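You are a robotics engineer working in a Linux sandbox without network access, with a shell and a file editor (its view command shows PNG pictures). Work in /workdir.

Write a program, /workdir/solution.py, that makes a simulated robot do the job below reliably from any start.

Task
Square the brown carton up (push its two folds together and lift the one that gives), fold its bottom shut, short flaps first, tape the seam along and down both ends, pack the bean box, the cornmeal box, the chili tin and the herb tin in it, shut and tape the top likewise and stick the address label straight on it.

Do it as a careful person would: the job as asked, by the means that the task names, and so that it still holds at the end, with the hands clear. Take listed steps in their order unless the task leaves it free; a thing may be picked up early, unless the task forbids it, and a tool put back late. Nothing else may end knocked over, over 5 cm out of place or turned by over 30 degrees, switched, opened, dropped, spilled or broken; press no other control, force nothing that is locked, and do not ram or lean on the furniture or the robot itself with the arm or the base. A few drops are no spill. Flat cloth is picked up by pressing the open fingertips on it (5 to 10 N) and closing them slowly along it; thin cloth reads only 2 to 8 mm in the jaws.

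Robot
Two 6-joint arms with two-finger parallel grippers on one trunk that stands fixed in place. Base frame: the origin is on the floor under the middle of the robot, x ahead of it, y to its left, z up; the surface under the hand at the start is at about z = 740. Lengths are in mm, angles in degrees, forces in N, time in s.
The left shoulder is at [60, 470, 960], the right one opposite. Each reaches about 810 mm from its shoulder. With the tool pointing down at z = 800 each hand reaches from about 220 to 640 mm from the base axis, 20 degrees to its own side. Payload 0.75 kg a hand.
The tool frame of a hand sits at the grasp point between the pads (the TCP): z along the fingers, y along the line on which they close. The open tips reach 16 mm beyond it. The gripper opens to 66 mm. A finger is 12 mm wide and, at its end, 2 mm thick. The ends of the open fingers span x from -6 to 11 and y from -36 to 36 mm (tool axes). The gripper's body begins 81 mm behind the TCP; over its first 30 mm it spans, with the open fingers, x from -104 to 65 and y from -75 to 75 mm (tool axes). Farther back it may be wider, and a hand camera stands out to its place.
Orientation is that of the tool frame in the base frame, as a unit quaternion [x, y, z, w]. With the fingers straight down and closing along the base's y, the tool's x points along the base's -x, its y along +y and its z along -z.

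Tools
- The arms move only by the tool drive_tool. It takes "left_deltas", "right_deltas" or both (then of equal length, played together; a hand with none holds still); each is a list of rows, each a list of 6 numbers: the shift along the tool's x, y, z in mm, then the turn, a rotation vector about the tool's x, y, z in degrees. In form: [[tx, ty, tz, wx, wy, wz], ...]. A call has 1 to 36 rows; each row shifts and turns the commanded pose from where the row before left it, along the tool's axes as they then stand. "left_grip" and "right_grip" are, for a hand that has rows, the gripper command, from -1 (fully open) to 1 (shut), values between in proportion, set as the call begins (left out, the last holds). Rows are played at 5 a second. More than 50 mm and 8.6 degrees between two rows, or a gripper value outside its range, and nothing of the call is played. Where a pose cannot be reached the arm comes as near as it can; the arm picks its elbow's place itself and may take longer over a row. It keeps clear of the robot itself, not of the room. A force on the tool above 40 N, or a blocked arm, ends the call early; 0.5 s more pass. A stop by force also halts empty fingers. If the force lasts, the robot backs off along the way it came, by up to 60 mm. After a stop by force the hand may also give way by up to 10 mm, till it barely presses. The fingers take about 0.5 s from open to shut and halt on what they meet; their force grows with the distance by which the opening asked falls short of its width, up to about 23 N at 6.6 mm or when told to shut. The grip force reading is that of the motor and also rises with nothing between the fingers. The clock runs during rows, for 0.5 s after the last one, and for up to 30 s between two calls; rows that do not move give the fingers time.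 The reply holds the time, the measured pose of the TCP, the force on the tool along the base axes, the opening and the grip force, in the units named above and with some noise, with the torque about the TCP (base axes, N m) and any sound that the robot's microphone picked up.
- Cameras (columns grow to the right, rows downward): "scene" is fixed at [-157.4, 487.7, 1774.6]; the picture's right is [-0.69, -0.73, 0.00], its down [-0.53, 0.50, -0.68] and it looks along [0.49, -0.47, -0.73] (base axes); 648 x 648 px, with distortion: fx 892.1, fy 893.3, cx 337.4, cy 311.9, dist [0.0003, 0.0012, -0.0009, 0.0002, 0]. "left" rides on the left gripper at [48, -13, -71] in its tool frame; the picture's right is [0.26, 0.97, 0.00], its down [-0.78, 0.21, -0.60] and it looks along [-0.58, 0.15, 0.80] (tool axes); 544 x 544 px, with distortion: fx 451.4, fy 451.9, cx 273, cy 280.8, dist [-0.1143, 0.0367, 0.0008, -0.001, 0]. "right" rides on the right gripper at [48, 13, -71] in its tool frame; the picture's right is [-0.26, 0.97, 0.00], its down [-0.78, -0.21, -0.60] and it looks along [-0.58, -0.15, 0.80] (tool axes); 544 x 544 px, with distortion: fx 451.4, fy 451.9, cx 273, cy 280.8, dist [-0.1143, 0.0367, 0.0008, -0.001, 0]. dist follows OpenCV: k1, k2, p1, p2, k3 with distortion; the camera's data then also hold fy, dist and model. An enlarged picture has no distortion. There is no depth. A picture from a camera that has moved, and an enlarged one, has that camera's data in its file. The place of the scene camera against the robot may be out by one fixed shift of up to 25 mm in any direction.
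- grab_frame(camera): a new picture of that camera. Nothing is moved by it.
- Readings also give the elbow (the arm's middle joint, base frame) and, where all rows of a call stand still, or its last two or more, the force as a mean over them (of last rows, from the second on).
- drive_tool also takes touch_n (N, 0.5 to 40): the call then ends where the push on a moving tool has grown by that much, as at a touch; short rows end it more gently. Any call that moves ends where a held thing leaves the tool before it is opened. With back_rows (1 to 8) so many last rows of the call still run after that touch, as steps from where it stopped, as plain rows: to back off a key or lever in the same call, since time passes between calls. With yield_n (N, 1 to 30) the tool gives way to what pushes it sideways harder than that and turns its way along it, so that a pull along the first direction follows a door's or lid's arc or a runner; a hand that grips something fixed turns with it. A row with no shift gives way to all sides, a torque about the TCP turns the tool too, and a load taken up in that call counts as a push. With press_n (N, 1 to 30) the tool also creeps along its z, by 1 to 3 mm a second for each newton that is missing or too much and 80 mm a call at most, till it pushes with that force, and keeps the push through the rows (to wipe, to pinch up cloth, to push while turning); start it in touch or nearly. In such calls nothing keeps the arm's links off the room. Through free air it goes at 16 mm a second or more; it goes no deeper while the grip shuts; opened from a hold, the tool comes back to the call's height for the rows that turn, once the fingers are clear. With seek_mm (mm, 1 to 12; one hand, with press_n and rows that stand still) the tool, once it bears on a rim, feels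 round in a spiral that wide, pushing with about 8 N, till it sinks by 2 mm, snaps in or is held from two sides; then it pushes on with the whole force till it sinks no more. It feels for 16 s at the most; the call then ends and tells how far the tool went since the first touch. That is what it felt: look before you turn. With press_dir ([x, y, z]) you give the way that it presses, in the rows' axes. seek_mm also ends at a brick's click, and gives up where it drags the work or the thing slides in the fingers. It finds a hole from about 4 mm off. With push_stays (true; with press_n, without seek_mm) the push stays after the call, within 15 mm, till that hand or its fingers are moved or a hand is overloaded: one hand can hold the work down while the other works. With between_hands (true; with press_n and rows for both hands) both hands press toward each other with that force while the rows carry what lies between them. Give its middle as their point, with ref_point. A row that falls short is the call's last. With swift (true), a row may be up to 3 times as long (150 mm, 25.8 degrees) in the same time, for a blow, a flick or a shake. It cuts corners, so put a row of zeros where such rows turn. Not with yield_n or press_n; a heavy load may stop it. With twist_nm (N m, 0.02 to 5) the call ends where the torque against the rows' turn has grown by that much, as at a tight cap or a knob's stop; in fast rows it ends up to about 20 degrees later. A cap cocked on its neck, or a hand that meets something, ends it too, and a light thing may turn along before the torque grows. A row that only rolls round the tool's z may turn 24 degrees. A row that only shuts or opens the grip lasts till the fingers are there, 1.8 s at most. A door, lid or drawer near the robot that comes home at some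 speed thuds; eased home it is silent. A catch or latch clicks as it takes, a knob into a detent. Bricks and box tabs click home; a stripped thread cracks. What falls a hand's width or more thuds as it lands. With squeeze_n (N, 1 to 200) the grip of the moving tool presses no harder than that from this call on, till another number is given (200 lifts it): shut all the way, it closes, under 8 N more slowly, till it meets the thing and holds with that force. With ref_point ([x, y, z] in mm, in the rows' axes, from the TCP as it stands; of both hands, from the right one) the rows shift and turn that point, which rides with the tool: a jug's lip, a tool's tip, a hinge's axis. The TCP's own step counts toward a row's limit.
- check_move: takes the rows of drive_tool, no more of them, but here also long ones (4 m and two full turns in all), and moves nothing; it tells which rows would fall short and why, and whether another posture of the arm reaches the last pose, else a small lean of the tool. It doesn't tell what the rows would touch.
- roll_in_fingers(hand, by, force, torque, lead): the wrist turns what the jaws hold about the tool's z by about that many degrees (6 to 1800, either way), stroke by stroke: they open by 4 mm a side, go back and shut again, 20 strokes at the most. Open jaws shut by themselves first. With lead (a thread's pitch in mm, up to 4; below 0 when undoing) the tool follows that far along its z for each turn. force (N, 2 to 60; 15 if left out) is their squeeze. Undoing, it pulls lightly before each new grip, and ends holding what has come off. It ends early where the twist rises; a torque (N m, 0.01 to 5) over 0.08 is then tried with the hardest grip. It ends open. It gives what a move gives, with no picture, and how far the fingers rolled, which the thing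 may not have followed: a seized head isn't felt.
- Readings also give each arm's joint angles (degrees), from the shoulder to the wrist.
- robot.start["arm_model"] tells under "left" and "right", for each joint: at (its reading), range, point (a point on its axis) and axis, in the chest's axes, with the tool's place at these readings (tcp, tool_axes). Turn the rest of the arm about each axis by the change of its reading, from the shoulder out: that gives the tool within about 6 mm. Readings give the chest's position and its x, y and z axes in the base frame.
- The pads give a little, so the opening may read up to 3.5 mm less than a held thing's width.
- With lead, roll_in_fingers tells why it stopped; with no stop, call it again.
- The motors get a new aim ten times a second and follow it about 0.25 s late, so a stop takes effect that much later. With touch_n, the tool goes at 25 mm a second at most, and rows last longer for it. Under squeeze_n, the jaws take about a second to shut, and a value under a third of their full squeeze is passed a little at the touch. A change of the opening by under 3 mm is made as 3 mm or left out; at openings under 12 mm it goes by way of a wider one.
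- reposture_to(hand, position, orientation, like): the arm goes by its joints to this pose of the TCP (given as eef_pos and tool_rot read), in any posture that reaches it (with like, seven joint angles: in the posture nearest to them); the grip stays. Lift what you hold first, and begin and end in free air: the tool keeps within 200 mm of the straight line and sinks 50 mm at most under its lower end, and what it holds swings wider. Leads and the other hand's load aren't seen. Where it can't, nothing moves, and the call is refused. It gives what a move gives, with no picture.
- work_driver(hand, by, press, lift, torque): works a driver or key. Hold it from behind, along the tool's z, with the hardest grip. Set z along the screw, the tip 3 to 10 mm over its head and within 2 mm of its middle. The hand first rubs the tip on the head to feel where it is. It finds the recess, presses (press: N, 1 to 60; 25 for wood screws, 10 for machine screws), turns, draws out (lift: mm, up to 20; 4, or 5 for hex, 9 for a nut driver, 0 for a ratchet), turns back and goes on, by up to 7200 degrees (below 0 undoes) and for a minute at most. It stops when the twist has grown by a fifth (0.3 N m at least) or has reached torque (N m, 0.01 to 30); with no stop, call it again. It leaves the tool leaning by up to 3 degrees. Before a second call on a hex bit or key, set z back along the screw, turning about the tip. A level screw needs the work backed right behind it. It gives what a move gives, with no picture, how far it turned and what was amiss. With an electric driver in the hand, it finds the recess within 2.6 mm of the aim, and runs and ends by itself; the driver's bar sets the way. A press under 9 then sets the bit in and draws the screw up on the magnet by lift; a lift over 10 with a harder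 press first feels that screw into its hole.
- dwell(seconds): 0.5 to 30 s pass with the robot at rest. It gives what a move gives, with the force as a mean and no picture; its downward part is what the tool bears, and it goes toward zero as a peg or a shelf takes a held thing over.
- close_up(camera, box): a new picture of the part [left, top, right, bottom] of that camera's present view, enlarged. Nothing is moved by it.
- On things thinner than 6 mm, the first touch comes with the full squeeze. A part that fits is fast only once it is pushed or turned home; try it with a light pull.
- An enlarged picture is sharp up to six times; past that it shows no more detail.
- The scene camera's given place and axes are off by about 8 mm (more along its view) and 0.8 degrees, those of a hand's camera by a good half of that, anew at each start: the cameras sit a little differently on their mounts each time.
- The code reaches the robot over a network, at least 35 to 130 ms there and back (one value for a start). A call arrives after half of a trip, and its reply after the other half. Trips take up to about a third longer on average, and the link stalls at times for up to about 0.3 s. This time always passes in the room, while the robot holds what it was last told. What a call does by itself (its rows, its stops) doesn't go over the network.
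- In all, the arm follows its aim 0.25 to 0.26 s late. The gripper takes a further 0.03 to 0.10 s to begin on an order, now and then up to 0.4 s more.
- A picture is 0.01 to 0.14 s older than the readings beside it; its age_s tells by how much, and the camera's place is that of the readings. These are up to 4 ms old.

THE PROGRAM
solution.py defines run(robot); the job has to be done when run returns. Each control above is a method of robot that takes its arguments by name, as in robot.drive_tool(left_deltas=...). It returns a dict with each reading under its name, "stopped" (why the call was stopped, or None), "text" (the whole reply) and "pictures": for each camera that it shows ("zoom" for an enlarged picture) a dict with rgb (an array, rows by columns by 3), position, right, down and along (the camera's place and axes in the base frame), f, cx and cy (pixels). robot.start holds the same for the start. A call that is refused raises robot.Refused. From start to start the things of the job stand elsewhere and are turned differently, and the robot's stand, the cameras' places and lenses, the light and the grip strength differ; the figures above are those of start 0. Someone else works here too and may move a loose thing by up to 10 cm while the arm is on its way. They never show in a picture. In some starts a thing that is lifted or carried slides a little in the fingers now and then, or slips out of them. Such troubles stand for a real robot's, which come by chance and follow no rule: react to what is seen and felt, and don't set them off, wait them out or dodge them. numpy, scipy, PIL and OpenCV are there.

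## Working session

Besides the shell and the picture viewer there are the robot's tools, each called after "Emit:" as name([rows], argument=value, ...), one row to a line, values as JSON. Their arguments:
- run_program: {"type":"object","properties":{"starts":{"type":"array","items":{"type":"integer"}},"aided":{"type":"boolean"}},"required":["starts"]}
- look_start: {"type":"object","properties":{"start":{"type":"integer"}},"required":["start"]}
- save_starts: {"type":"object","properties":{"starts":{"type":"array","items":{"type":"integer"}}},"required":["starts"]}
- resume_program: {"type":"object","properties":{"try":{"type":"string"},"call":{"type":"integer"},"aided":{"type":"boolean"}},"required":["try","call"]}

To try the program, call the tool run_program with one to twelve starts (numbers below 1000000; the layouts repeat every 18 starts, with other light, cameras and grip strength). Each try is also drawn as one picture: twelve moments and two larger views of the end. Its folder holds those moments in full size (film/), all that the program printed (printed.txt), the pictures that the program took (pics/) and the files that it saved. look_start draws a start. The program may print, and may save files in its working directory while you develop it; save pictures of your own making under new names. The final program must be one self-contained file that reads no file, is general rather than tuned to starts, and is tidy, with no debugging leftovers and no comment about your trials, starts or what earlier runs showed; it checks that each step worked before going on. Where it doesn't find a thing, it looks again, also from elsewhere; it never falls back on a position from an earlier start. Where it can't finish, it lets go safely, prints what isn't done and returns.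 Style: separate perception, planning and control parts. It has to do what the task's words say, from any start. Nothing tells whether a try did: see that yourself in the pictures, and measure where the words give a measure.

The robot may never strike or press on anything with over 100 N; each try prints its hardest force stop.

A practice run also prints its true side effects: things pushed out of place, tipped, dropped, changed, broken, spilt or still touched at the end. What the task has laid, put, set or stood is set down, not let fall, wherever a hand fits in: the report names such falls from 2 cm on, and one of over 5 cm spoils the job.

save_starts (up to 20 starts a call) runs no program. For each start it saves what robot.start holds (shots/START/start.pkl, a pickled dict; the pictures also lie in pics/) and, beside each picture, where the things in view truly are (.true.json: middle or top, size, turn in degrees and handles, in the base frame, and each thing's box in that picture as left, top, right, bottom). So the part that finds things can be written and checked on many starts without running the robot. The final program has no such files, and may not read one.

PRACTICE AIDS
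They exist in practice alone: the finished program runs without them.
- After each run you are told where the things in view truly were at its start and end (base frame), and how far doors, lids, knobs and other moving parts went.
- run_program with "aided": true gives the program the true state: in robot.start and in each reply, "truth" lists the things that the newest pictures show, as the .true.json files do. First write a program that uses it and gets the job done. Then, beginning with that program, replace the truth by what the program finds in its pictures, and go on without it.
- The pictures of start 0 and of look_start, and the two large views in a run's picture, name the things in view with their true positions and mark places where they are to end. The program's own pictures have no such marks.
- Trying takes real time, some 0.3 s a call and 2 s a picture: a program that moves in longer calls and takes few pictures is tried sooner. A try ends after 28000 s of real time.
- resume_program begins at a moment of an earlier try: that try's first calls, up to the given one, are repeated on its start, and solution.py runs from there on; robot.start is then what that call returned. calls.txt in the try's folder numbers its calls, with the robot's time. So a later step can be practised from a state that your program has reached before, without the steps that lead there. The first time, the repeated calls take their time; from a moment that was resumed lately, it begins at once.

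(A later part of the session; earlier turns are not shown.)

Emit:
run_program(starts=[1,3,4,5,6,7,8,10,12,13], aided=true)

```text
start 1: the program ran to its end; ended at 206 s after 103 calls; force stops 0; side effects: parcel herb is still touched; picture: runs/099_start1/film.png
truly, at the start (base frame, mm): brown carton middle [365.0, -216.0, 742.0], turned -77.0 degrees; bean box middle [518.0, 16.0, 760.0], turned -5.0 degrees; brown carton inside top [322.0, -227.0, 818.0], turned -77.0 degrees; cornmeal box middle [254.0, -4.0, 760.0], turned 1.0 degrees; chili tin middle [287.0, 136.0, 760.0], turned -19.0 degrees; herb tin middle [430.0, 96.0, 760.0], turned -35.0 degrees; address label middle [535.0, 144.0, 815.0], turned -88.0 degrees; brown carton left wall middle [357.0, -182.0, 748.0], turned to 2.0 degrees (shut 90.0, open 0.0); brown carton back wall middle [400.0, -362.0, 751.0], turned to 178.0 degrees (shut 90.0, open 0.0); brown carton front top flap middle [452.0, -196.0, 742.0], turned to 0.0 degrees (shut 90.0, open 0.0); brown carton left top flap middle [440.0, -163.0, 748.0], turned to 0.0 degrees (shut 90.0, open 0.0); brown carton back top flap middle [487.0, -342.0, 751.0], turned to 0.0 degrees (shut 90.0, open 0.0); brown carton front bottom flap middle [279.0, -237.0, 742.0], turned to 0.0 degrees (shut 90.0, open 0.0); brown carton left bottom flap middle [275.0, -202.0, 748.0], turned to 0.0 degrees (shut 90.0, open 0.0); brown carton back bottom flap middle [314.0, -383.0, 751.0], turned to 0.0 degrees (shut 90.0, open 0.0); label feeder middle [561.0, 145.0, 777.0], turned -88.0 degrees
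truly, at the end (base frame, mm): brown carton middle [365.0, -216.0, 742.0], turned -77.0 degrees; bean box middle [414.0, 183.0, 760.0], turned 0.0 degrees; brown carton inside top [322.0, -227.0, 818.0], turned -77.0 degrees; cornmeal box middle [532.0, 280.0, 760.0], turned 0.0 degrees; chili tin middle [287.0, 136.0, 760.0], turned -19.0 degrees; herb tin middle [429.0, 96.0, 891.0], turned -35.0 degrees; address label middle [535.0, 144.0, 815.0], turned -88.0 degrees; label feeder middle [561.0, 145.0, 777.0], turned -88.0 degrees; brown carton left top flap middle [440.0, -163.0, 748.0], turned to 0.0 degrees (shut 90.0, open 0.0); red tape gun middle [511.0, -554.0, 769.0], turned 8.0 degrees; brown carton back bottom flap middle [314.0, -383.0, 751.0], turned to 0.0 degrees (shut 90.0, open 0.0); brown carton back wall middle [400.0, -362.0, 751.0], turned to 178.0 degrees (shut 90.0, open 0.0); brown carton left wall middle [357.0, -182.0, 748.0], turned to 2.0 degrees (shut 90.0, open 0.0); brown carton front top flap middle [452.0, -196.0, 742.0], turned to 0.0 degrees (shut 90.0, open 0.0); brown carton right top flap middle [491.0, -377.0, 744.0], turned to -0.0 degrees (shut 90.0, open 0.0); wooden tray middle [347.0, 390.0, 752.0], turned -90.0 degrees
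truly, parts that move: brown carton left wall turns from 90 (shut) to 0 (open) degrees: 2 at the start, 2 to 2 on the way, 2 at the end; brown carton back wall turns from 90 (shut) to 0 (open) degrees: 178 at the start, 178 to 178 on the way, 178 at the end; brown carton front top flap turns from 90 (shut) to 0 (open) degrees: 0 at the start, 0 to 0 on the way, 0 at the end; brown carton left top flap turns from 90 (shut) to 0 (open) degrees: 0 at the start, 0 to 0 on the way, 0 at the end; brown carton back top flap turns from 90 (shut) to 0 (open) degrees: 0 at the start, 0 to 0 on the way, 0 at the end; brown carton front bottom flap turns from 90 (shut) to 0 (open) degrees: 0 at the start, 0 to 0 on the way, 0 at the end; brown carton left bottom flap turns from 90 (shut) to 0 (open) degrees: 0 at the start, 0 to 0 on the way, 0 at the end; brown carton back bottom flap turns from 90 (shut) to 0 (open) degrees: 0 at the start, 0 to 0 on the way, 0 at the end

start 3: the program ran to its end; ended at 284 s after 137 calls; force stops 0; side effects: none; picture: runs/099_start3/film.png
truly, at the start (base frame, mm): brown carton middle [365.0, -110.0, 742.0], turned -66.0 degrees; bean box middle [329.0, 82.0, 760.0], turned -11.0 degrees; brown carton inside top [325.0, -129.0, 818.0], turned -66.0 degrees; cornmeal box middle [521.0, 149.0, 760.0], turned 30.0 degrees; chili tin middle [279.0, 164.0, 760.0], turned -9.0 degrees; herb tin middle [402.0, 196.0, 760.0], turned 37.0 degrees; address label middle [636.0, 141.0, 815.0], turned -90.0 degrees; brown carton left wall middle [351.0, -78.0, 748.0], turned to 2.0 degrees (shut 90.0, open 0.0); brown carton left bottom flap middle [273.0, -113.0, 748.0], turned to 0.0 degrees (shut 90.0, open 0.0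); brown carton front bottom flap middle [284.0, -147.0, 742.0], turned to 0.0 degrees (shut 90.0, open 0.0); brown carton left top flap middle [428.0, -43.0, 748.0], turned to 0.0 degrees (shut 90.0, open 0.0); brown carton front top flap middle [446.0, -74.0, 742.0], turned to 0.0 degrees (shut 90.0, open 0.0); brown carton back wall middle [427.0, -247.0, 751.0], turned to 178.0 degrees (shut 90.0, open 0.0); brown carton back bottom flap middle [346.0, -284.0, 751.0], turned to 0.0 degrees (shut 90.0, open 0.0); brown carton back top flap middle [508.0, -210.0, 751.0], turned to 0.0 degrees (shut 90.0, open 0.0); brown carton right wall middle [442.0, -279.0, 744.0], turned to 2.0 degrees (shut 90.0, open 0.0)
truly, at the end (base frame, mm): brown carton middle [394.0, -209.0, 742.0], turned -88.0 degrees; bean box middle [310.0, 272.0, 760.0], turned 0.0 degrees; cornmeal box middle [521.0, 149.0, 760.0], turned 30.0 degrees; herb tin middle [402.0, 196.0, 760.0], turned 37.0 degrees; address label middle [636.0, 141.0, 815.0], turned -90.0 degrees; brown carton back bottom flap middle [305.0, -208.0, 895.0], turned to 0.0 degrees (shut 90.0, open 0.0); brown carton back wall middle [394.0, -205.0, 895.0], turned to 88.3 degrees (shut 90.0, open 0.0); brown carton right bottom flap middle [313.0, -322.0, 819.0], turned to 0.0 degrees (shut 90.0, open 0.0); wooden tray middle [397.0, 440.0, 752.0], turned -90.0 degrees; brown carton right wall middle [398.0, -319.0, 819.0], turned to 91.7 degrees (shut 90.0, open 0.0); brown carton back top flap middle [483.0, -202.0, 895.0], turned to 0.0 degrees (shut 90.0, open 0.0); brown carton left bottom flap middle [306.0, -98.0, 819.0], turned to 0.0 degrees (shut 90.0, open 0.0); brown carton front bottom flap middle [306.0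, -212.0, 742.0], turned to 0.1 degrees (shut 90.0, open 0.0); brown carton right top flap middle [483.0, -316.0, 819.0], turned to 0.0 degrees (shut 90.0, open 0.0); brown carton left wall middle [391.0, -95.0, 819.0], turned to 91.7 degrees (shut 90.0, open 0.0); red tape gun middle [448.0, -453.0, 769.0], turned 9.0 degrees
truly, parts that move: brown carton left wall turns from 90 (shut) to 0 (open) degrees: 2 at the start, 2 to 135 on the way, 91.7 at the end; brown carton left bottom flap turns from 90 (shut) to 0 (open) degrees: 0 at the start, 0 to 0 on the way, 0 at the end; brown carton front bottom flap turns from 90 (shut) to 0 (open) degrees: 0 at the start, 0 to 0.1 on the way, 0.1 at the end; brown carton left top flap turns from 90 (shut) to 0 (open) degrees: 0 at the start, 0 to 0 on the way, 0 at the end; brown carton front top flap turns from 90 (shut) to 0 (open) degrees: 0 at the start, 0 to 0 on the way, 0 at the end; brown carton back wall turns from 90 (shut) to 0 (open) degrees: 178 at the start, 45 to 178 on the way, 88.3 at the end; brown carton back bottom flap turns from 90 (shut) to 0 (open) degrees: 0 at the start, 0 to 0 on the way, 0 at the end; brown carton back top flap turns from 90 (shut) to 0 (open) degrees: 0 at the start, 0 to 0 on the way, 0 at the end

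start 4: the program ran to its end; ended at 355 s after 183 calls; force stops 0; side effects: none; picture: runs/099_start4/film.png
truly, at the start (base frame, mm): bean box middle [255.0, -3.0, 760.0], turned -8.0 degrees; brown carton inside top [307.0, -214.0, 818.0], turned -90.0 degrees; cornmeal box middle [392.0, -54.0, 760.0], turned 1.0 degrees; chili tin middle [574.0, -107.0, 760.0], turned -88.0 degrees; herb tin middle [253.0, 78.0, 760.0], turned 3.0 degrees; address label middle [557.0, 100.0, 815.0], turned -95.0 degrees; brown carton left wall middle [352.0, -179.0, 748.0], turned to 2.0 degrees (shut 90.0, open 0.0); brown carton left top flap middle [437.0, -180.0, 748.0], turned to 0.0 degrees (shut 90.0, open 0.0); brown carton left bottom flap middle [267.0, -179.0, 748.0], turned to 0.0 degrees (shut 90.0, open 0.0); brown carton front top flap middle [441.0, -215.0, 742.0], turned to 0.0 degrees (shut 90.0, open 0.0); brown carton front bottom flap middle [263.0, -214.0, 742.0], turned to 0.0 degrees (shut 90.0, open 0.0); brown carton back wall middle [352.0, -364.0, 751.0], turned to 178.0 degrees (shut 90.0, open 0.0); label feeder middle [583.0, 98.0, 777.0], turned -95.0 degrees; brown carton back top flap middle [440.0, -365.0, 751.0], turned to 0.0 degrees (shut 90.0, open 0.0); brown carton back bottom flap middle [263.0, -364.0, 751.0], turned to 0.0 degrees (shut 90.0, open 0.0); wooden tray middle [347.0, 340.0, 752.0], turned -90.0 degrees
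truly, at the end (base frame, mm): brown carton middle [393.0, -217.0, 742.0], turned -88.0 degrees; bean box middle [315.0, 166.0, 760.0], turned -1.0 degrees; cornmeal box middle [474.0, 204.0, 760.0], turned 30.0 degrees; chili tin middle [596.0, 222.0, 760.0], turned -177.0 degrees; herb tin middle [253.0, 78.0, 760.0], turned 3.0 degrees; address label middle [557.0, 100.0, 815.0], turned -95.0 degrees; brown carton back bottom flap middle [304.0, -215.0, 895.0], turned to 0.0 degrees (shut 90.0, open 0.0); brown carton back wall middle [393.0, -212.0, 895.0], turned to 88.3 degrees (shut 90.0, open 0.0); brown carton right bottom flap middle [311.0, -329.0, 819.0], turned to 0.0 degrees (shut 90.0, open 0.0); brown carton right wall middle [396.0, -326.0, 819.0], turned to 91.7 degrees (shut 90.0, open 0.0); brown carton back top flap middle [481.0, -210.0, 895.0], turned to 0.0 degrees (shut 90.0, open 0.0); wooden tray middle [347.0, 340.0, 752.0], turned -90.0 degrees; brown carton left bottom flap middle [305.0, -105.0, 819.0], turned to 0.0 degrees (shut 90.0, open 0.0); brown carton front bottom flap middle [304.0, -219.0, 742.0], turned to 0.1 degrees (shut 90.0, open 0.0); brown carton right top flap middle [481.0, -324.0, 819.0], turned to 0.0 degrees (shut 90.0, open 0.0); brown carton left wall middle [390.0, -103.0, 819.0], turned to 91.7 degrees (shut 90.0, open 0.0)
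truly, parts that move: brown carton left wall turns from 90 (shut) to 0 (open) degrees: 2 at the start, 2 to 135 on the way, 91.7 at the end; brown carton left top flap turns from 90 (shut) to 0 (open) degrees: 0 at the start, 0 to 0 on the way, 0 at the end; brown carton left bottom flap turns from 90 (shut) to 0 (open) degrees: 0 at the start, 0 to 0 on the way, 0 at the end; brown carton front top flap turns from 90 (shut) to 0 (open) degrees: 0 at the start, 0 to 0 on the way, 0 at the end; brown carton front bottom flap turns from 90 (shut) to 0 (open) degrees: 0 at the start, 0 to 0.1 on the way, 0.1 at the end; brown carton back wall turns from 90 (shut) to 0 (open) degrees: 178 at the start, 45 to 178 on the way, 88.3 at the end; brown carton back top flap turns from 90 (shut) to 0 (open) degrees: 0 at the start, 0 to 0 on the way, 0 at the end; brown carton back bottom flap turns from 90 (shut) to 0 (open) degrees: 0 at the start, 0 to 0 on the way, 0 at the end

start 5: the program ran to its end; ended at 431 s after 230 calls; force stops 0; side effects: none; picture: runs/099_start5/film.png
truly, at the start (base frame, mm): brown carton middle [422.0, -258.0, 742.0], turned -90.0 degrees; bean box middle [341.0, -88.0, 760.0], turned 34.0 degrees; brown carton inside top [377.0, -258.0, 818.0], turned -90.0 degrees; cornmeal box middle [589.0, -109.0, 760.0], turned -98.0 degrees; chili tin middle [325.0, 66.0, 760.0], turned -14.0 degrees; herb tin middle [412.0, 49.0, 760.0], turned -84.0 degrees; address label middle [552.0, 43.0, 815.0], turned -90.0 degrees; brown carton left bottom flap middle [337.0, -222.0, 748.0], turned to 0.0 degrees (shut 90.0, open 0.0); brown carton front bottom flap middle [333.0, -258.0, 742.0], turned to 0.0 degrees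 (shut 90.0, open 0.0); brown carton left wall middle [422.0, -222.0, 748.0], turned to 2.0 degrees (shut 90.0, open 0.0); brown carton back bottom flap middle [333.0, -407.0, 751.0], turned to 0.0 degrees (shut 90.0, open 0.0); brown carton back wall middle [422.0, -407.0, 751.0], turned to 178.0 degrees (shut 90.0, open 0.0); brown carton left top flap middle [507.0, -222.0, 748.0], turned to 0.0 degrees (shut 90.0, open 0.0); brown carton front top flap middle [511.0, -258.0, 742.0], turned to 0.0 degrees (shut 90.0, open 0.0); label feeder middle [578.0, 42.0, 777.0], turned -90.0 degrees; brown carton back top flap middle [511.0, -407.0, 751.0], turned to 0.0 degrees (shut 90.0, open 0.0)
truly, at the end (base frame, mm): brown carton middle [394.0, -225.0, 742.0], turned -89.0 degrees; bean box middle [593.0, 171.0, 760.0], turned -180.0 degrees; cornmeal box middle [562.0, 280.0, 760.0], turned -90.0 degrees; chili tin middle [312.0, 111.0, 760.0], turned -14.0 degrees; herb tin middle [425.0, 120.0, 760.0], turned -84.0 degrees; address label middle [552.0, 43.0, 815.0], turned -90.0 degrees; brown carton back bottom flap middle [305.0, -222.0, 895.0], turned to 0.0 degrees (shut 90.0, open 0.0); brown carton back wall middle [393.0, -221.0, 895.0], turned to 88.4 degrees (shut 90.0, open 0.0); brown carton right bottom flap middle [310.0, -336.0, 819.0], turned to 0.0 degrees (shut 90.0, open 0.0); brown carton right wall middle [395.0, -335.0, 819.0], turned to 91.6 degrees (shut 90.0, open 0.0); brown carton back top flap middle [482.0, -220.0, 895.0], turned to 0.0 degrees (shut 90.0, open 0.0); brown carton left bottom flap middle [307.0, -113.0, 819.0], turned to 0.0 degrees (shut 90.0, open 0.0); brown carton right top flap middle [480.0, -334.0, 819.0],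 turned to 0.0 degrees (shut 90.0, open 0.0); brown carton front bottom flap middle [305.0, -227.0, 742.0], turned to 0.0 degrees (shut 90.0, open 0.0); wooden tray middle [397.0, 290.0, 752.0], turned -90.0 degrees; brown carton left wall middle [392.0, -111.0, 819.0], turned to 91.6 degrees (shut 90.0, open 0.0)
truly, parts that move: brown carton left bottom flap turns from 90 (shut) to 0 (open) degrees: 0 at the start, 0 to 0 on the way, 0 at the end; brown carton front bottom flap turns from 90 (shut) to 0 (open) degrees: 0 at the start, 0 to 0 on the way, 0 at the end; brown carton left wall turns from 90 (shut) to 0 (open) degrees: 2 at the start, 2 to 135 on the way, 91.6 at the end; brown carton back bottom flap turns from 90 (shut) to 0 (open) degrees: 0 at the start, 0 to 0 on the way, 0 at the end; brown carton back wall turns from 90 (shut) to 0 (open) degrees: 178 at the start, 45 to 178 on the way, 88.4 at the end; brown carton left top flap turns from 90 (shut) to 0 (open) degrees: 0 at the start, 0 to 0 on the way, 0 at the end; brown carton front top flap turns from 90 (shut) to 0 (open) degrees: 0 at the start, 0 to 0.2 on the way, 0.2 at the end; brown carton back top flap turns from 90 (shut) to 0 (open) degrees: 0 at the start, 0 to 0 on the way, 0 at the end

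start 6: the program ran to its end; ended at 919 s after 498 calls; force stops 0; side effects: none; picture: runs/099_start6/film.png
truly, at the start (base frame, mm): brown carton middle [348.0, -165.0, 742.0], turned -91.0 degrees; bean box middle [293.0, 29.0, 760.0], turned 0.0 degrees; brown carton inside top [304.0, -164.0, 818.0], turned -91.0 degrees; cornmeal box middle [432.0, 4.0, 760.0], turned 0.0 degrees; chili tin middle [451.0, 149.0, 760.0], turned 173.0 degrees; herb tin middle [284.0, 175.0, 760.0], turned 56.0 degrees; address label middle [556.0, 135.0, 815.0], turned -112.0 degrees; brown carton left wall middle [349.0, -130.0, 748.0], turned to 2.0 degrees (shut 90.0, open 0.0); brown carton left bottom flap middle [264.0, -128.0, 748.0], turned to 0.0 degrees (shut 90.0, open 0.0); brown carton front bottom flap middle [260.0, -163.0, 742.0], turned to 0.0 degrees (shut 90.0, open 0.0); brown carton left top flap middle [434.0, -132.0, 748.0], turned to 0.0 degrees (shut 90.0, open 0.0); brown carton front top flap middle [437.0, -167.0, 742.0], turned to 0.0 degrees (shut 90.0, open 0.0); brown carton back wall middle [345.0, -315.0, 751.0], turned to 178.0 degrees (shut 90.0, open 0.0); brown carton back bottom flap middle [256.0, -313.0, 751.0], turned to 0.0 degrees (shut 90.0, open 0.0); brown carton back top flap middle [433.0, -317.0, 751.0], turned to 0.0 degrees (shut 90.0, open 0.0); brown carton right wall middle [344.0, -350.0, 744.0], turned to 2.0 degrees (shut 90.0, open 0.0)
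truly, at the end (base frame, mm): brown carton middle [417.0, -94.0, 792.0], turned -3.0 degrees; bean box middle [377.0, -131.0, 767.0], turned 176.0 degrees; brown carton inside top [412.0, -170.0, 748.0], turned -3.0 degrees; cornmeal box middle [373.0, -205.0, 767.0], turned 177.0 degrees; chili tin middle [470.0, -142.0, 767.0], turned 113.0 degrees; herb tin middle [458.0, -211.0, 767.0], turned -7.0 degrees; address label middle [556.0, 135.0, 815.0], turned -112.0 degrees; brown carton front top flap middle [418.0, -77.0, 877.0], turned to -25.6 degrees (shut 90.0, open 0.0); brown carton back top flap middle [413.0, -267.0, 876.0], turned to -30.5 degrees (shut 90.0, open 0.0); brown carton right top flap middle [490.0, -176.0, 847.0], turned to 78.4 degrees (shut 90.0, open 0.0); brown carton left top flap middle [341.0, -165.0, 847.0], turned to 78.3 degrees (shut 90.0, open 0.0); brown carton right wall middle [527.0, -177.0, 792.0], turned to 87.5 degrees (shut 90.0, open 0.0); brown carton back wall middle [414.0, -247.0, 792.0], turned to 92.5 degrees (shut 90.0, open 0.0); brown carton left wall middle [304.0, -164.0, 792.0], turned to 87.5 degrees (shut 90.0, open 0.0); leaflet middle [653.0, -228.0, 873.0], turned -81.0 degrees; brown carton right bottom flap middle [489.0, -176.0, 746.0], turned to 89.8 degrees (shut 90.0, open 0.0)
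truly, parts that move: brown carton left wall turns from 90 (shut) to 0 (open) degrees: 2 at the start, 2 to 135 on the way, 87.5 at the end; brown carton left bottom flap turns from 90 (shut) to 0 (open) degrees: 0 at the start, 0 to 139.5 on the way, 89.8 at the end; brown carton front bottom flap turns from 90 (shut) to 0 (open) degrees: 0 at the start, 0 to 90.4 on the way, 90.1 at the end; brown carton left top flap turns from 90 (shut) to 0 (open) degrees: 0 at the start, 0 to 131.9 on the way, 78.3 at the end; brown carton front top flap turns from 90 (shut) to 0 (open) degrees: 0 at the start, -54.8 to 3.5 on the way, -25.6 at the end; brown carton back wall turns from 90 (shut) to 0 (open) degrees: 178 at the start, 45 to 178 on the way, 92.5 at the end; brown carton back bottom flap turns from 90 (shut) to 0 (open) degrees: 0 at the start, -1.7 to 90.4 on the way, 90.1 at the end; brown carton back top flap turns from 90 (shut) to 0 (open) degrees: 0 at the start, -63.3 to 3.5 on the way, -30.5 at the end

start 7: the program ran to its end; ended at 265 s after 131 calls; force stops 0; side effects: none; picture: runs/099_start7/film.png
truly, at the start (base frame, mm): brown carton middle [436.0, -179.0, 742.0], turned -114.0 degrees; bean box middle [323.0, -5.0, 760.0], turned 1.0 degrees; brown carton inside top [395.0, -161.0, 818.0], turned -114.0 degrees; cornmeal box middle [574.0, 22.0, 760.0], turned -19.0 degrees; chili tin middle [454.0, 194.0, 760.0], turned -90.0 degrees; herb tin middle [465.0, 45.0, 760.0], turned 145.0 degrees; address label middle [552.0, 143.0, 815.0], turned -90.0 degrees; brown carton left bottom flap middle [373.0, -112.0, 748.0], turned to 0.0 degrees (shut 90.0, open 0.0); brown carton front bottom flap middle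 [355.0, -142.0, 742.0], turned to 0.0 degrees (shut 90.0, open 0.0); brown carton left wall middle [450.0, -147.0, 748.0], turned to 2.0 degrees (shut 90.0, open 0.0); brown carton back bottom flap middle [293.0, -279.0, 751.0], turned to 0.0 degrees (shut 90.0, open 0.0); brown carton back wall middle [374.0, -316.0, 751.0], turned to 178.0 degrees (shut 90.0, open 0.0); brown carton right bottom flap middle [282.0, -312.0, 744.0], turned to -0.0 degrees (shut 90.0, open 0.0); brown carton left top flap middle [528.0, -182.0, 748.0], turned to 0.0 degrees (shut 90.0, open 0.0); brown carton front top flap middle [517.0, -216.0, 742.0], turned to 0.0 degrees (shut 90.0, open 0.0); brown carton right wall middle [359.0, -348.0, 744.0], turned to 2.0 degrees (shut 90.0, open 0.0)
truly, at the end (base frame, mm): brown carton middle [398.0, -125.0, 742.0], turned -101.0 degrees; bean box middle [328.0, 133.0, 760.0], turned 30.0 degrees; brown carton inside top [354.0, -117.0, 818.0], turned -101.0 degrees; cornmeal box middle [600.0, 358.0, 760.0], turned -35.0 degrees; chili tin middle [454.0, 194.0, 760.0], turned -90.0 degrees; herb tin middle [552.0, 273.0, 760.0], turned 145.0 degrees; address label middle [552.0, 143.0, 815.0], turned -90.0 degrees; wooden tray middle [397.0, 390.0, 752.0], turned -90.0 degrees; brown carton back bottom flap middle [282.0, -256.0, 751.0], turned to 0.0 degrees (shut 90.0, open 0.0); brown carton back wall middle [370.0, -273.0, 751.0], turned to 178.0 degrees (shut 90.0, open 0.0); brown carton right bottom flap middle [280.0, -291.0, 744.0], turned to -0.0 degrees (shut 90.0, open 0.0); brown carton right wall middle [363.0, -307.0, 744.0], turned to 2.0 degrees (shut 90.0, open 0.0); brown carton back top flap middle [457.0, -289.0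, 751.0], turned to 0.0 degrees (shut 90.0, open 0.0); brown carton front bottom flap middle [311.0, -109.0, 742.0], turned to 0.0 degrees (shut 90.0, open 0.0); brown carton left bottom flap middle [321.0, -75.0, 748.0], turned to 0.0 degrees (shut 90.0, open 0.0); brown carton left wall middle [405.0, -91.0, 748.0], turned to 2.0 degrees (shut 90.0, open 0.0)
truly, parts that move: brown carton left bottom flap turns from 90 (shut) to 0 (open) degrees: 0 at the start, 0 to 0 on the way, 0 at the end; brown carton front bottom flap turns from 90 (shut) to 0 (open) degrees: 0 at the start, 0 to 0 on the way, 0 at the end; brown carton left wall turns from 90 (shut) to 0 (open) degrees: 2 at the start, 2 to 2 on the way, 2 at the end; brown carton back bottom flap turns from 90 (shut) to 0 (open) degrees: 0 at the start, 0 to 0 on the way, 0 at the end; brown carton back wall turns from 90 (shut) to 0 (open) degrees: 178 at the start, 178 to 178 on the way, 178 at the end; brown carton right bottom flap turns from 90 (shut) to 0 (open) degrees: -0 at the start, -0 to -0 on the way, -0 at the end; brown carton left top flap turns from 90 (shut) to 0 (open) degrees: 0 at the start, 0 to 0 on the way, 0 at the end; brown carton front top flap turns from 90 (shut) to 0 (open) degrees: 0 at the start, 0 to 0 on the way, 0 at the end

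start 8: the program ran to its end; ended at 246 s after 121 calls; force stops 0; side effects: none; picture: runs/099_start8/film.png
truly, at the start (base frame, mm): brown carton middle [358.0, -148.0, 742.0], turned -72.0 degrees; bean box middle [332.0, 81.0, 760.0], turned 31.0 degrees; brown carton inside top [315.0, -162.0, 818.0], turned -72.0 degrees; cornmeal box middle [551.0, 53.0, 760.0], turned -38.0 degrees; chili tin middle [286.0, 200.0, 760.0], turned -13.0 degrees; herb tin middle [469.0, 187.0, 760.0], turned -32.0 degrees; address label middle [573.0, 202.0, 815.0], turned -89.0 degrees; brown carton left bottom flap middle [266.0, -141.0, 748.0], turned to 0.0 degrees (shut 90.0, open 0.0); label feeder middle [599.0, 202.0, 777.0], turned -89.0 degrees; brown carton left wall middle [347.0, -115.0, 748.0], turned to 2.0 degrees (shut 90.0, open 0.0); brown carton front bottom flap middle [273.0, -176.0, 742.0], turned to 0.0 degrees (shut 90.0, open 0.0); wooden tray middle [397.0, 440.0, 752.0], turned -90.0 degrees; brown carton left top flap middle [428.0, -89.0, 748.0], turned to 0.0 degrees (shut 90.0, open 0.0); brown carton front top flap middle [442.0, -121.0, 742.0], turned to 0.0 degrees (shut 90.0, open 0.0); brown carton back bottom flap middle [319.0, -318.0, 751.0], turned to 0.0 degrees (shut 90.0, open 0.0); brown carton back wall middle [403.0, -291.0, 751.0], turned to 178.0 degrees (shut 90.0, open 0.0)
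truly, at the end (base frame, mm): brown carton middle [394.0, -212.0, 742.0], turned -91.0 degrees; bean box middle [377.0, 174.0, 760.0], turned 90.0 degrees; cornmeal box middle [551.0, 53.0, 760.0], turned -38.0 degrees; chili tin middle [286.0, 200.0, 760.0], turned -13.0 degrees; herb tin middle [469.0, 187.0, 760.0], turned -32.0 degrees; address label middle [573.0, 202.0, 815.0], turned -89.0 degrees; brown carton back bottom flap middle [306.0, -205.0, 895.0], turned to 0.0 degrees (shut 90.0, open 0.0); brown carton back wall middle [395.0, -207.0, 895.0], turned to 88.4 degrees (shut 90.0, open 0.0); brown carton right bottom flap middle [308.0, -320.0, 819.0], turned to 0.0 degrees (shut 90.0, open 0.0); wooden tray middle [397.0, 440.0, 752.0], turned -90.0 degrees; brown carton right wall middle [392.0, -321.0, 819.0], turned to 91.6 degrees (shut 90.0, open 0.0); brown carton back top flap middle [483.0, -209.0, 895.0], turned to 0.0 degrees (shut 90.0, open 0.0); brown carton left bottom flap middle [312.0, -96.0, 819.0], turned to 0.0 degrees (shut 90.0, open 0.0); brown carton right top flap middle [477.0, -323.0, 819.0], turned to 0.0 degrees (shut 90.0, open 0.0); brown carton front bottom flap middle [306.0, -210.0, 742.0], turned to 0.1 degrees (shut 90.0, open 0.0); brown carton left wall middle [397.0, -98.0, 819.0], turned to 91.6 degrees (shut 90.0, open 0.0)
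truly, parts that move: brown carton left bottom flap turns from 90 (shut) to 0 (open) degrees: 0 at the start, 0 to 0 on the way, 0 at the end; brown carton left wall turns from 90 (shut) to 0 (open) degrees: 2 at the start, 2 to 135 on the way, 91.6 at the end; brown carton front bottom flap turns from 90 (shut) to 0 (open) degrees: 0 at the start, 0 to 0.1 on the way, 0.1 at the end; brown carton left top flap turns from 90 (shut) to 0 (open) degrees: 0 at the start, 0 to 0 on the way, 0 at the end; brown carton front top flap turns from 90 (shut) to 0 (open) degrees: 0 at the start, 0 to 0 on the way, 0 at the end; brown carton back bottom flap turns from 90 (shut) to 0 (open) degrees: 0 at the start, 0 to 0 on the way, 0 at the end; brown carton back wall turns from 90 (shut) to 0 (open) degrees: 178 at the start, 45 to 178 on the way, 88.4 at the end; brown carton right bottom flap turns from 90 (shut) to 0 (open) degrees: -0 at the start, -0 to -0 on the way, 0 at the end

start 10: the program ran to its end; ended at 489 s after 247 calls; force stops 1, the hardest at 40 N; side effects: parcel back bottom is still touched; parcel front bottom is still touched; parcel gun is still touched; picture: runs/099_start10/film.png
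truly, at the start (base frame, mm): brown carton middle [372.0, -158.0, 742.0], turned -90.0 degrees; bean box middle [279.0, 132.0, 760.0], turned -108.0 degrees; brown carton inside top [327.0, -158.0, 818.0], turned -90.0 degrees; cornmeal box middle [417.0, 28.0, 760.0], turned 0.0 degrees; chili tin middle [519.0, -1.0, 760.0], turned 60.0 degrees; herb tin middle [386.0, 141.0, 760.0], turned -108.0 degrees; address label middle [502.0, 143.0, 815.0], turned -90.0 degrees; brown carton left bottom flap middle [287.0, -122.0, 748.0], turned to 0.0 degrees (shut 90.0, open 0.0); brown carton left wall middle [372.0, -122.0, 748.0], turned to 2.0 degrees (shut 90.0, open 0.0); brown carton front bottom flap middle [283.0, -158.0, 742.0], turned to 0.0 degrees (shut 90.0, open 0.0); brown carton left top flap middle [457.0, -122.0, 748.0], turned to 0.0 degrees (shut 90.0, open 0.0); brown carton front top flap middle [461.0, -158.0, 742.0], turned to 0.0 degrees (shut 90.0, open 0.0); brown carton back bottom flap middle [283.0, -307.0, 751.0], turned to 0.0 degrees (shut 90.0, open 0.0); brown carton back wall middle [372.0, -307.0, 751.0], turned to 178.0 degrees (shut 90.0, open 0.0); brown carton back top flap middle [461.0, -307.0, 751.0], turned to 0.0 degrees (shut 90.0, open 0.0); label feeder middle [528.0, 142.0, 777.0], turned -90.0 degrees
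truly, at the end (base frame, mm): brown carton middle [399.0, -30.0, 866.0], turned 173.0 degrees; bean box middle [279.0, 132.0, 760.0], turned -108.0 degrees; brown carton inside top [391.0, -107.0, 911.0], turned 173.0 degrees; cornmeal box middle [535.0, 274.0, 760.0], turned 0.0 degrees; chili tin middle [395.0, 232.0, 760.0], turned 150.0 degrees; herb tin middle [386.0, 141.0, 760.0], turned -108.0 degrees; address label middle [502.0, 143.0, 815.0], turned -90.0 degrees; brown carton right bottom flap middle [314.0, -100.0, 914.0], turned to 89.5 degrees (shut 90.0, open 0.0); brown carton back bottom flap middle [380.0, -145.0, 922.0], turned to 83.0 degrees (shut 90.0, open 0.0); brown carton front bottom flap middle [395.0, -68.0, 922.0], turned to 82.3 degrees (shut 90.0, open 0.0); red tape gun middle [375.0, -651.0, 768.0], turned 59.0 degrees; brown carton right wall middle [276.0, -94.0, 866.0], turned to 87.4 degrees (shut 90.0, open 0.0); brown carton back wall middle [375.0, -182.0, 866.0], turned to 92.6 degrees (shut 90.0, open 0.0); brown carton left bottom flap middle [461.0, -113.0, 914.0], turned to 89.5 degrees (shut 90.0, open 0.0); brown carton right top flap middle [276.0, -93.0, 782.0], turned to 0.0 degrees (shut 90.0, open 0.0); brown carton left wall middle [499.0, -119.0, 866.0], turned to 87.4 degrees (shut 90.0, open 0.0)
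truly, parts that move: brown carton left bottom flap turns from 90 (shut) to 0 (open) degrees: 0 at the start, 0 to 139.5 on the way, 89.5 at the end; brown carton left wall turns from 90 (shut) to 0 (open) degrees: 2 at the start, 2 to 135 on the way, 87.4 at the end; brown carton front bottom flap turns from 90 (shut) to 0 (open) degrees: 0 at the start, 0 to 90.4 on the way, 82.3 at the end; brown carton left top flap turns from 90 (shut) to 0 (open) degrees: 0 at the start, 0 to 0 on the way, -0 at the end; brown carton front top flap turns from 90 (shut) to 0 (open) degrees: 0 at the start, -0.9 to 3.5 on the way, 1.2 at the end; brown carton back bottom flap turns from 90 (shut) to 0 (open) degrees: 0 at the start, -1.1 to 90.4 on the way, 83 at the end; brown carton back wall turns from 90 (shut) to 0 (open) degrees: 178 at the start, 45 to 178 on the way, 92.6 at the end; brown carton back top flap turns from 90 (shut) to 0 (open) degrees: 0 at the start, -2 to 3.7 on the way, -2 at the end

start 12: the program ran to its end; ended at 262 s after 133 calls; force stops 0; side effects: none; picture: runs/099_start12/film.png
truly, at the start (base frame, mm): bean box middle [263.0, 51.0, 760.0], turned -32.0 degrees; brown carton inside top [413.0, -200.0, 818.0], turned -129.0 degrees; cornmeal box middle [425.0, 3.0, 760.0], turned 179.0 degrees; chili tin middle [257.0, -51.0, 760.0], turned 94.0 degrees; herb tin middle [534.0, -2.0, 760.0], turned 95.0 degrees; address label middle [407.0, 122.0, 815.0], turned -74.0 degrees; label feeder middle [432.0, 129.0, 777.0], turned -74.0 degrees; brown carton back bottom flap middle [285.0, -289.0, 751.0], turned to 0.0 degrees (shut 90.0, open 0.0); brown carton back wall middle [354.0, -345.0, 751.0], turned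 to 178.0 degrees (shut 90.0, open 0.0); brown carton front bottom flap middle [378.0, -172.0, 742.0], turned to 0.0 degrees (shut 90.0, open 0.0); brown carton right bottom flap middle [266.0, -319.0, 744.0], turned to -0.0 degrees (shut 90.0, open 0.0); brown carton right wall middle [332.0, -372.0, 744.0], turned to 2.0 degrees (shut 90.0, open 0.0); brown carton left bottom flap middle [403.0, -147.0, 748.0], turned to 0.0 degrees (shut 90.0, open 0.0); brown carton left wall middle [470.0, -200.0, 748.0], turned to 2.0 degrees (shut 90.0, open 0.0); brown carton back top flap middle [424.0, -400.0, 751.0], turned to 0.0 degrees (shut 90.0, open 0.0); brown carton right top flap middle [399.0, -425.0, 744.0], turned to -0.0 degrees (shut 90.0, open 0.0)
truly, at the end (base frame, mm): bean box middle [287.0, 170.0, 760.0], turned 90.0 degrees; brown carton inside top [413.0, -200.0, 818.0], turned -129.0 degrees; cornmeal box middle [444.0, 33.0, 760.0], turned -176.0 degrees; chili tin middle [571.0, 91.0, 760.0], turned -176.0 degrees; herb tin middle [534.0, -2.0, 760.0], turned 95.0 degrees; address label middle [407.0, 122.0, 815.0], turned -74.0 degrees; label feeder middle [432.0, 129.0, 777.0], turned -74.0 degrees; red tape gun middle [432.0, -525.0, 769.0], turned -2.0 degrees; brown carton right top flap middle [399.0, -425.0, 744.0], turned to -0.0 degrees (shut 90.0, open 0.0); brown carton back top flap middle [424.0, -400.0, 751.0], turned to 0.0 degrees (shut 90.0, open 0.0); brown carton left bottom flap middle [403.0, -147.0, 748.0], turned to 0.0 degrees (shut 90.0, open 0.0); brown carton right wall middle [332.0, -372.0, 744.0], turned to 2.0 degrees (shut 90.0, open 0.0); brown carton back wall middle [354.0, -345.0, 751.0], turned to 178.0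 degrees (shut 90.0, open 0.0); brown carton left wall middle [470.0, -200.0, 748.0], turned to 2.0 degrees (shut 90.0, open 0.0); brown carton front bottom flap middle [378.0, -172.0, 742.0], turned to 0.0 degrees (shut 90.0, open 0.0); wooden tray middle [347.0, 390.0, 752.0], turned -90.0 degrees
truly, parts that move: brown carton back bottom flap turns from 90 (shut) to 0 (open) degrees: 0 at the start, 0 to 0 on the way, 0 at the end; brown carton back wall turns from 90 (shut) to 0 (open) degrees: 178 at the start, 178 to 178 on the way, 178 at the end; brown carton front bottom flap turns from 90 (shut) to 0 (open) degrees: 0 at the start, 0 to 0 on the way, 0 at the end; brown carton right bottom flap turns from 90 (shut) to 0 (open) degrees: -0 at the start, -0 to -0 on the way, -0 at the end; brown carton right wall turns from 90 (shut) to 0 (open) degrees: 2 at the start, 2 to 2 on the way, 2 at the end; brown carton left bottom flap turns from 90 (shut) to 0 (open) degrees: 0 at the start, 0 to 0 on the way, 0 at the end; brown carton left wall turns from 90 (shut) to 0 (open) degrees: 2 at the start, 2 to 2 on the way, 2 at the end; brown carton back top flap turns from 90 (shut) to 0 (open) degrees: 0 at the start, 0 to 0 on the way, 0 at the end

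start 13: the program ran to its end; ended at 525 s after 282 calls; force stops 0; side effects: parcel gun is still touched; picture: runs/099_start13/film.png
truly, at the start (base frame, mm): brown carton middle [372.0, -58.0, 742.0], turned -90.0 degrees; bean box middle [282.0, 128.0, 760.0], turned 0.0 degrees; brown carton inside top [327.0, -58.0, 818.0], turned -90.0 degrees; cornmeal box middle [417.0, 128.0, 760.0], turned 0.0 degrees; chili tin middle [257.0, 213.0, 760.0], turned -90.0 degrees; herb tin middle [383.0, 266.0, 760.0], turned -19.0 degrees; address label middle [502.0, 243.0, 815.0], turned -90.0 degrees; brown carton left wall middle [372.0, -22.0, 748.0], turned to 2.0 degrees (shut 90.0, open 0.0); brown carton left bottom flap middle [287.0, -22.0, 748.0], turned to 0.0 degrees (shut 90.0, open 0.0); brown carton front bottom flap middle [283.0, -58.0, 742.0], turned to 0.0 degrees (shut 90.0, open 0.0); brown carton back wall middle [372.0, -207.0, 751.0], turned to 178.0 degrees (shut 90.0, open 0.0); brown carton left top flap middle [457.0, -22.0, 748.0], turned to 0.0 degrees (shut 90.0, open 0.0); brown carton back bottom flap middle [283.0, -207.0, 751.0], turned to 0.0 degrees (shut 90.0, open 0.0); brown carton front top flap middle [461.0, -58.0, 742.0], turned to 0.0 degrees (shut 90.0, open 0.0); brown carton back top flap middle [461.0, -207.0, 751.0], turned to 0.0 degrees (shut 90.0, open 0.0); brown carton right wall middle [372.0, -243.0, 744.0], turned to 2.0 degrees (shut 90.0, open 0.0)
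truly, at the end (base frame, mm): brown carton middle [384.0, -22.0, 866.0], turned 176.0 degrees; bean box middle [282.0, 128.0, 760.0], turned 0.0 degrees; brown carton inside top [378.0, -98.0, 911.0], turned 176.0 degrees; cornmeal box middle [481.0, 100.0, 760.0], turned 0.0 degrees; chili tin middle [257.0, 213.0, 760.0], turned -90.0 degrees; herb tin middle [383.0, 266.0, 760.0], turned -19.0 degrees; address label middle [502.0, 243.0, 815.0], turned -90.0 degrees; red tape gun middle [393.0, -447.0, 797.0], turned 1.0 degrees; brown carton front bottom flap middle [381.0, -60.0, 917.0], turned to 90.3 degrees (shut 90.0, open 0.0); brown carton left bottom flap middle [448.0, -102.0, 913.0], turned to 90.4 degrees (shut 90.0, open 0.0); brown carton right bottom flap middle [301.0, -93.0, 913.0], turned to 90.3 degrees (shut 90.0, open 0.0); brown carton back bottom flap middle [369.0, -136.0, 917.0], turned to 90.4 degrees (shut 90.0, open 0.0); brown carton left wall middle [486.0, -107.0, 866.0], turned to 87.7 degrees (shut 90.0, open 0.0); brown carton right wall middle [263.0, -89.0, 866.0], turned to 87.7 degrees (shut 90.0, open 0.0); brown carton front top flap middle [384.0, -23.0, 778.0], turned to 1.9 degrees (shut 90.0, open 0.0); brown carton back wall middle [366.0, -174.0, 866.0], turned to 92.3 degrees (shut 90.0, open 0.0)
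truly, parts that move: brown carton left wall turns from 90 (shut) to 0 (open) degrees: 2 at the start, 2 to 135 on the way, 87.7 at the end; brown carton left bottom flap turns from 90 (shut) to 0 (open) degrees: 0 at the start, 0 to 142.2 on the way, 90.4 at the end; brown carton front bottom flap turns from 90 (shut) to 0 (open) degrees: 0 at the start, 0 to 90.4 on the way, 90.3 at the end; brown carton back wall turns from 90 (shut) to 0 (open) degrees: 178 at the start, 45 to 178 on the way, 92.3 at the end; brown carton left top flap turns from 90 (shut) to 0 (open) degrees: 0 at the start, 0 to 0 on the way, -0 at the end; brown carton back bottom flap turns from 90 (shut) to 0 (open) degrees: 0 at the start, -1.7 to 90.4 on the way, 90.4 at the end; brown carton front top flap turns from 90 (shut) to 0 (open) degrees: 0 at the start, -1 to 4.8 on the way, 1.9 at the end; brown carton back top flap turns from 90 (shut) to 0 (open) degrees: 0 at the start, -1.5 to 3.3 on the way, -0.8 at the end
```

```bash
cd /workdir; W=260 ./sum 099 "contrasts" | sed 's/contrasts.*|//' | grep -v "real time"
```

```text
--- 1: == CK 67 before 01make_room t=139.9
  RETRY no free way for the left arm ['make_room:1626', '<genexpr>:1626', 'bring:1555', 'shift:1547', 'set_down:1530', 'travel:1413', 'route:844']
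TROUBLE make_room no free way for the left arm ['attempt:1591', 'rc:51', 'recover:1604', 'set_down:1530', 'travel:1413', 'route:844']
--- 10: == CK 179 before 07tape t=399.1
  STOP 243 stopped in row 13 (right hand): the held thing left the tool; the commanded pose is now the measured one
  RETRY stopped in row 13 (right hand): the held thing left the tool; the commanded pose is now the measured one ['tape:1964', 'take_gun:1844', 'move:1317', 'play:1338']
  STOP 246 stopped in row 6 (right hand): the force on the tool passed its limit at 40 N (the readings are from after the stop); the commanded pose is now the measured one
TROUBLE tape stopped in row 6 (right hand): the force on the tool passed its limit at 40 N (the readings are from after the stop); the commanded pose is now the measured one ['attempt:1591', 'rc:51', 'recover:1606', 'put_gun_back:1853', 'move:1317', 'play:1338
--- 12: == CK 67 before 01make_room t=139.7
  RETRY the cornmeal box is not in the hand ['make_room:1626', '<genexpr>:1626', 'bring:1555', 'shift:1546', 'pick:1519', 'check_hold:1526']
  RETRY the cornmeal box is not in the hand ['make_room:1626', '<genexpr>:1626', 'bring:1555', 'shift:1546', 'pick:1519', 'check_hold:1526']
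  RETRY the cornmeal box is not in the hand ['make_room:1626', '<genexpr>:1626', 'bring:1555', 'shift:1546', 'pick:1519', 'check_hold:1526']
TROUBLE make_room the goods could not be put aside ['attempt:1592', 'make_room:1629']
--- 13: == CK 163 before 07tape t=375.2
  RETRY a pose is out of the right arm's reach ['tape:1973', 'put_gun_back:1855', 'move:1306', 'waypoint:1208']
TROUBLE tape a pose is out of the right arm's reach ['attempt:1591', 'rc:51', 'recover:1606', 'put_gun_back:1855', 'move:1306', 'waypoint:1208']
--- 3: == CK 135 before 04stand t=274.6
  STOP 74 stopped in row 5 (left hand): the held thing left the tool; the commanded pose is now the measured one
  RETRY stopped in row 5 (left hand): the held thing left the tool; the commanded pose is now the measured one ['make_room:1626', '<genexpr>:1626', 'bring:1555', 'shift:1546', 'pick:1515', 'move:1317', 'play:1338']
  RETRY no free way for the right arm ['stand:1729', 'travel:1413', 'route:844']
  RETRY no free way for the right arm ['stand:1729', 'travel:1413', 'route:844']
  RETRY no free way for the right arm ['stand:1729', 'travel:1413', 'route:844']
TROUBLE stand no free way for the right arm ['attempt:1592', 'stand:1729', 'travel:1413', 'route:844']
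--- 4: == CK 181 before 04stand t=344.8
  RETRY no free way for the right arm ['stand:1729', 'travel:1413', 'route:844']
  RETRY no free way for the right arm ['stand:1729', 'travel:1413', 'route:844']
  RETRY no free way for the right arm ['stand:1729', 'travel:1413', 'route:844']
TROUBLE stand no free way for the right arm ['attempt:1592', 'stand:1729', 'travel:1413', 'route:844']
--- 5: == CK 228 before 04stand t=420.8
  RETRY no free way for the right arm ['stand:1729', 'travel:1413', 'route:844']
  RETRY no free way for the right arm ['stand:1729', 'travel:1413', 'route:844']
  RETRY no free way for the right arm ['stand:1729', 'travel:1413', 'route:844']
TROUBLE stand no free way for the right arm ['attempt:1592', 'stand:1729', 'travel:1413', 'route:844']
--- 6: == CK 485 before 12unspread t=906.8
   bare {'T': 0, 'F': 0, 'N': 0}
  RETRY no free way for the left arm ['unspread:2028', 'bend_longs:2013', 'travel:1413', 'route:844']
  RETRY no free way for the left arm ['unspread:2028', 'bend_longs:2013', 'travel:1413', 'route:844']
  RETRY no free way for the left arm ['unspread:2028', 'bend_longs:2013', 'travel:1413', 'route:844']
TROUBLE unspread no free way for the left arm ['attempt:1592', 'unspread:2028', 'bend_longs:2013', 'travel:1413', 'route:844']
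--- 7: == CK 114 before 02place_flat t=231.8
  RETRY no free way for the right arm ['place_flat:1653', 'travel:1413', 'route:844']
  RETRY no free way for the right arm ['place_flat:1653', 'travel:1413', 'route:844']
  RETRY no free way for the right arm ['place_flat:1653', 'travel:1413', 'route:844']
TROUBLE place_flat no free way for the right arm ['attempt:1592', 'place_flat:1653', 'travel:1413', 'route:844']
--- 8: == CK 119 before 04stand t=236.8
  RETRY no free way for the right arm ['stand:1729', 'travel:1413', 'route:844']
  RETRY no free way for the right arm ['stand:1729', 'travel:1413', 'route:844']
  RETRY no free way for the right arm ['stand:1729', 'travel:1413', 'route:844']
TROUBLE stand no free way for the right arm ['attempt:1592', 'stand:1729', 'travel:1413', 'route:844']
```

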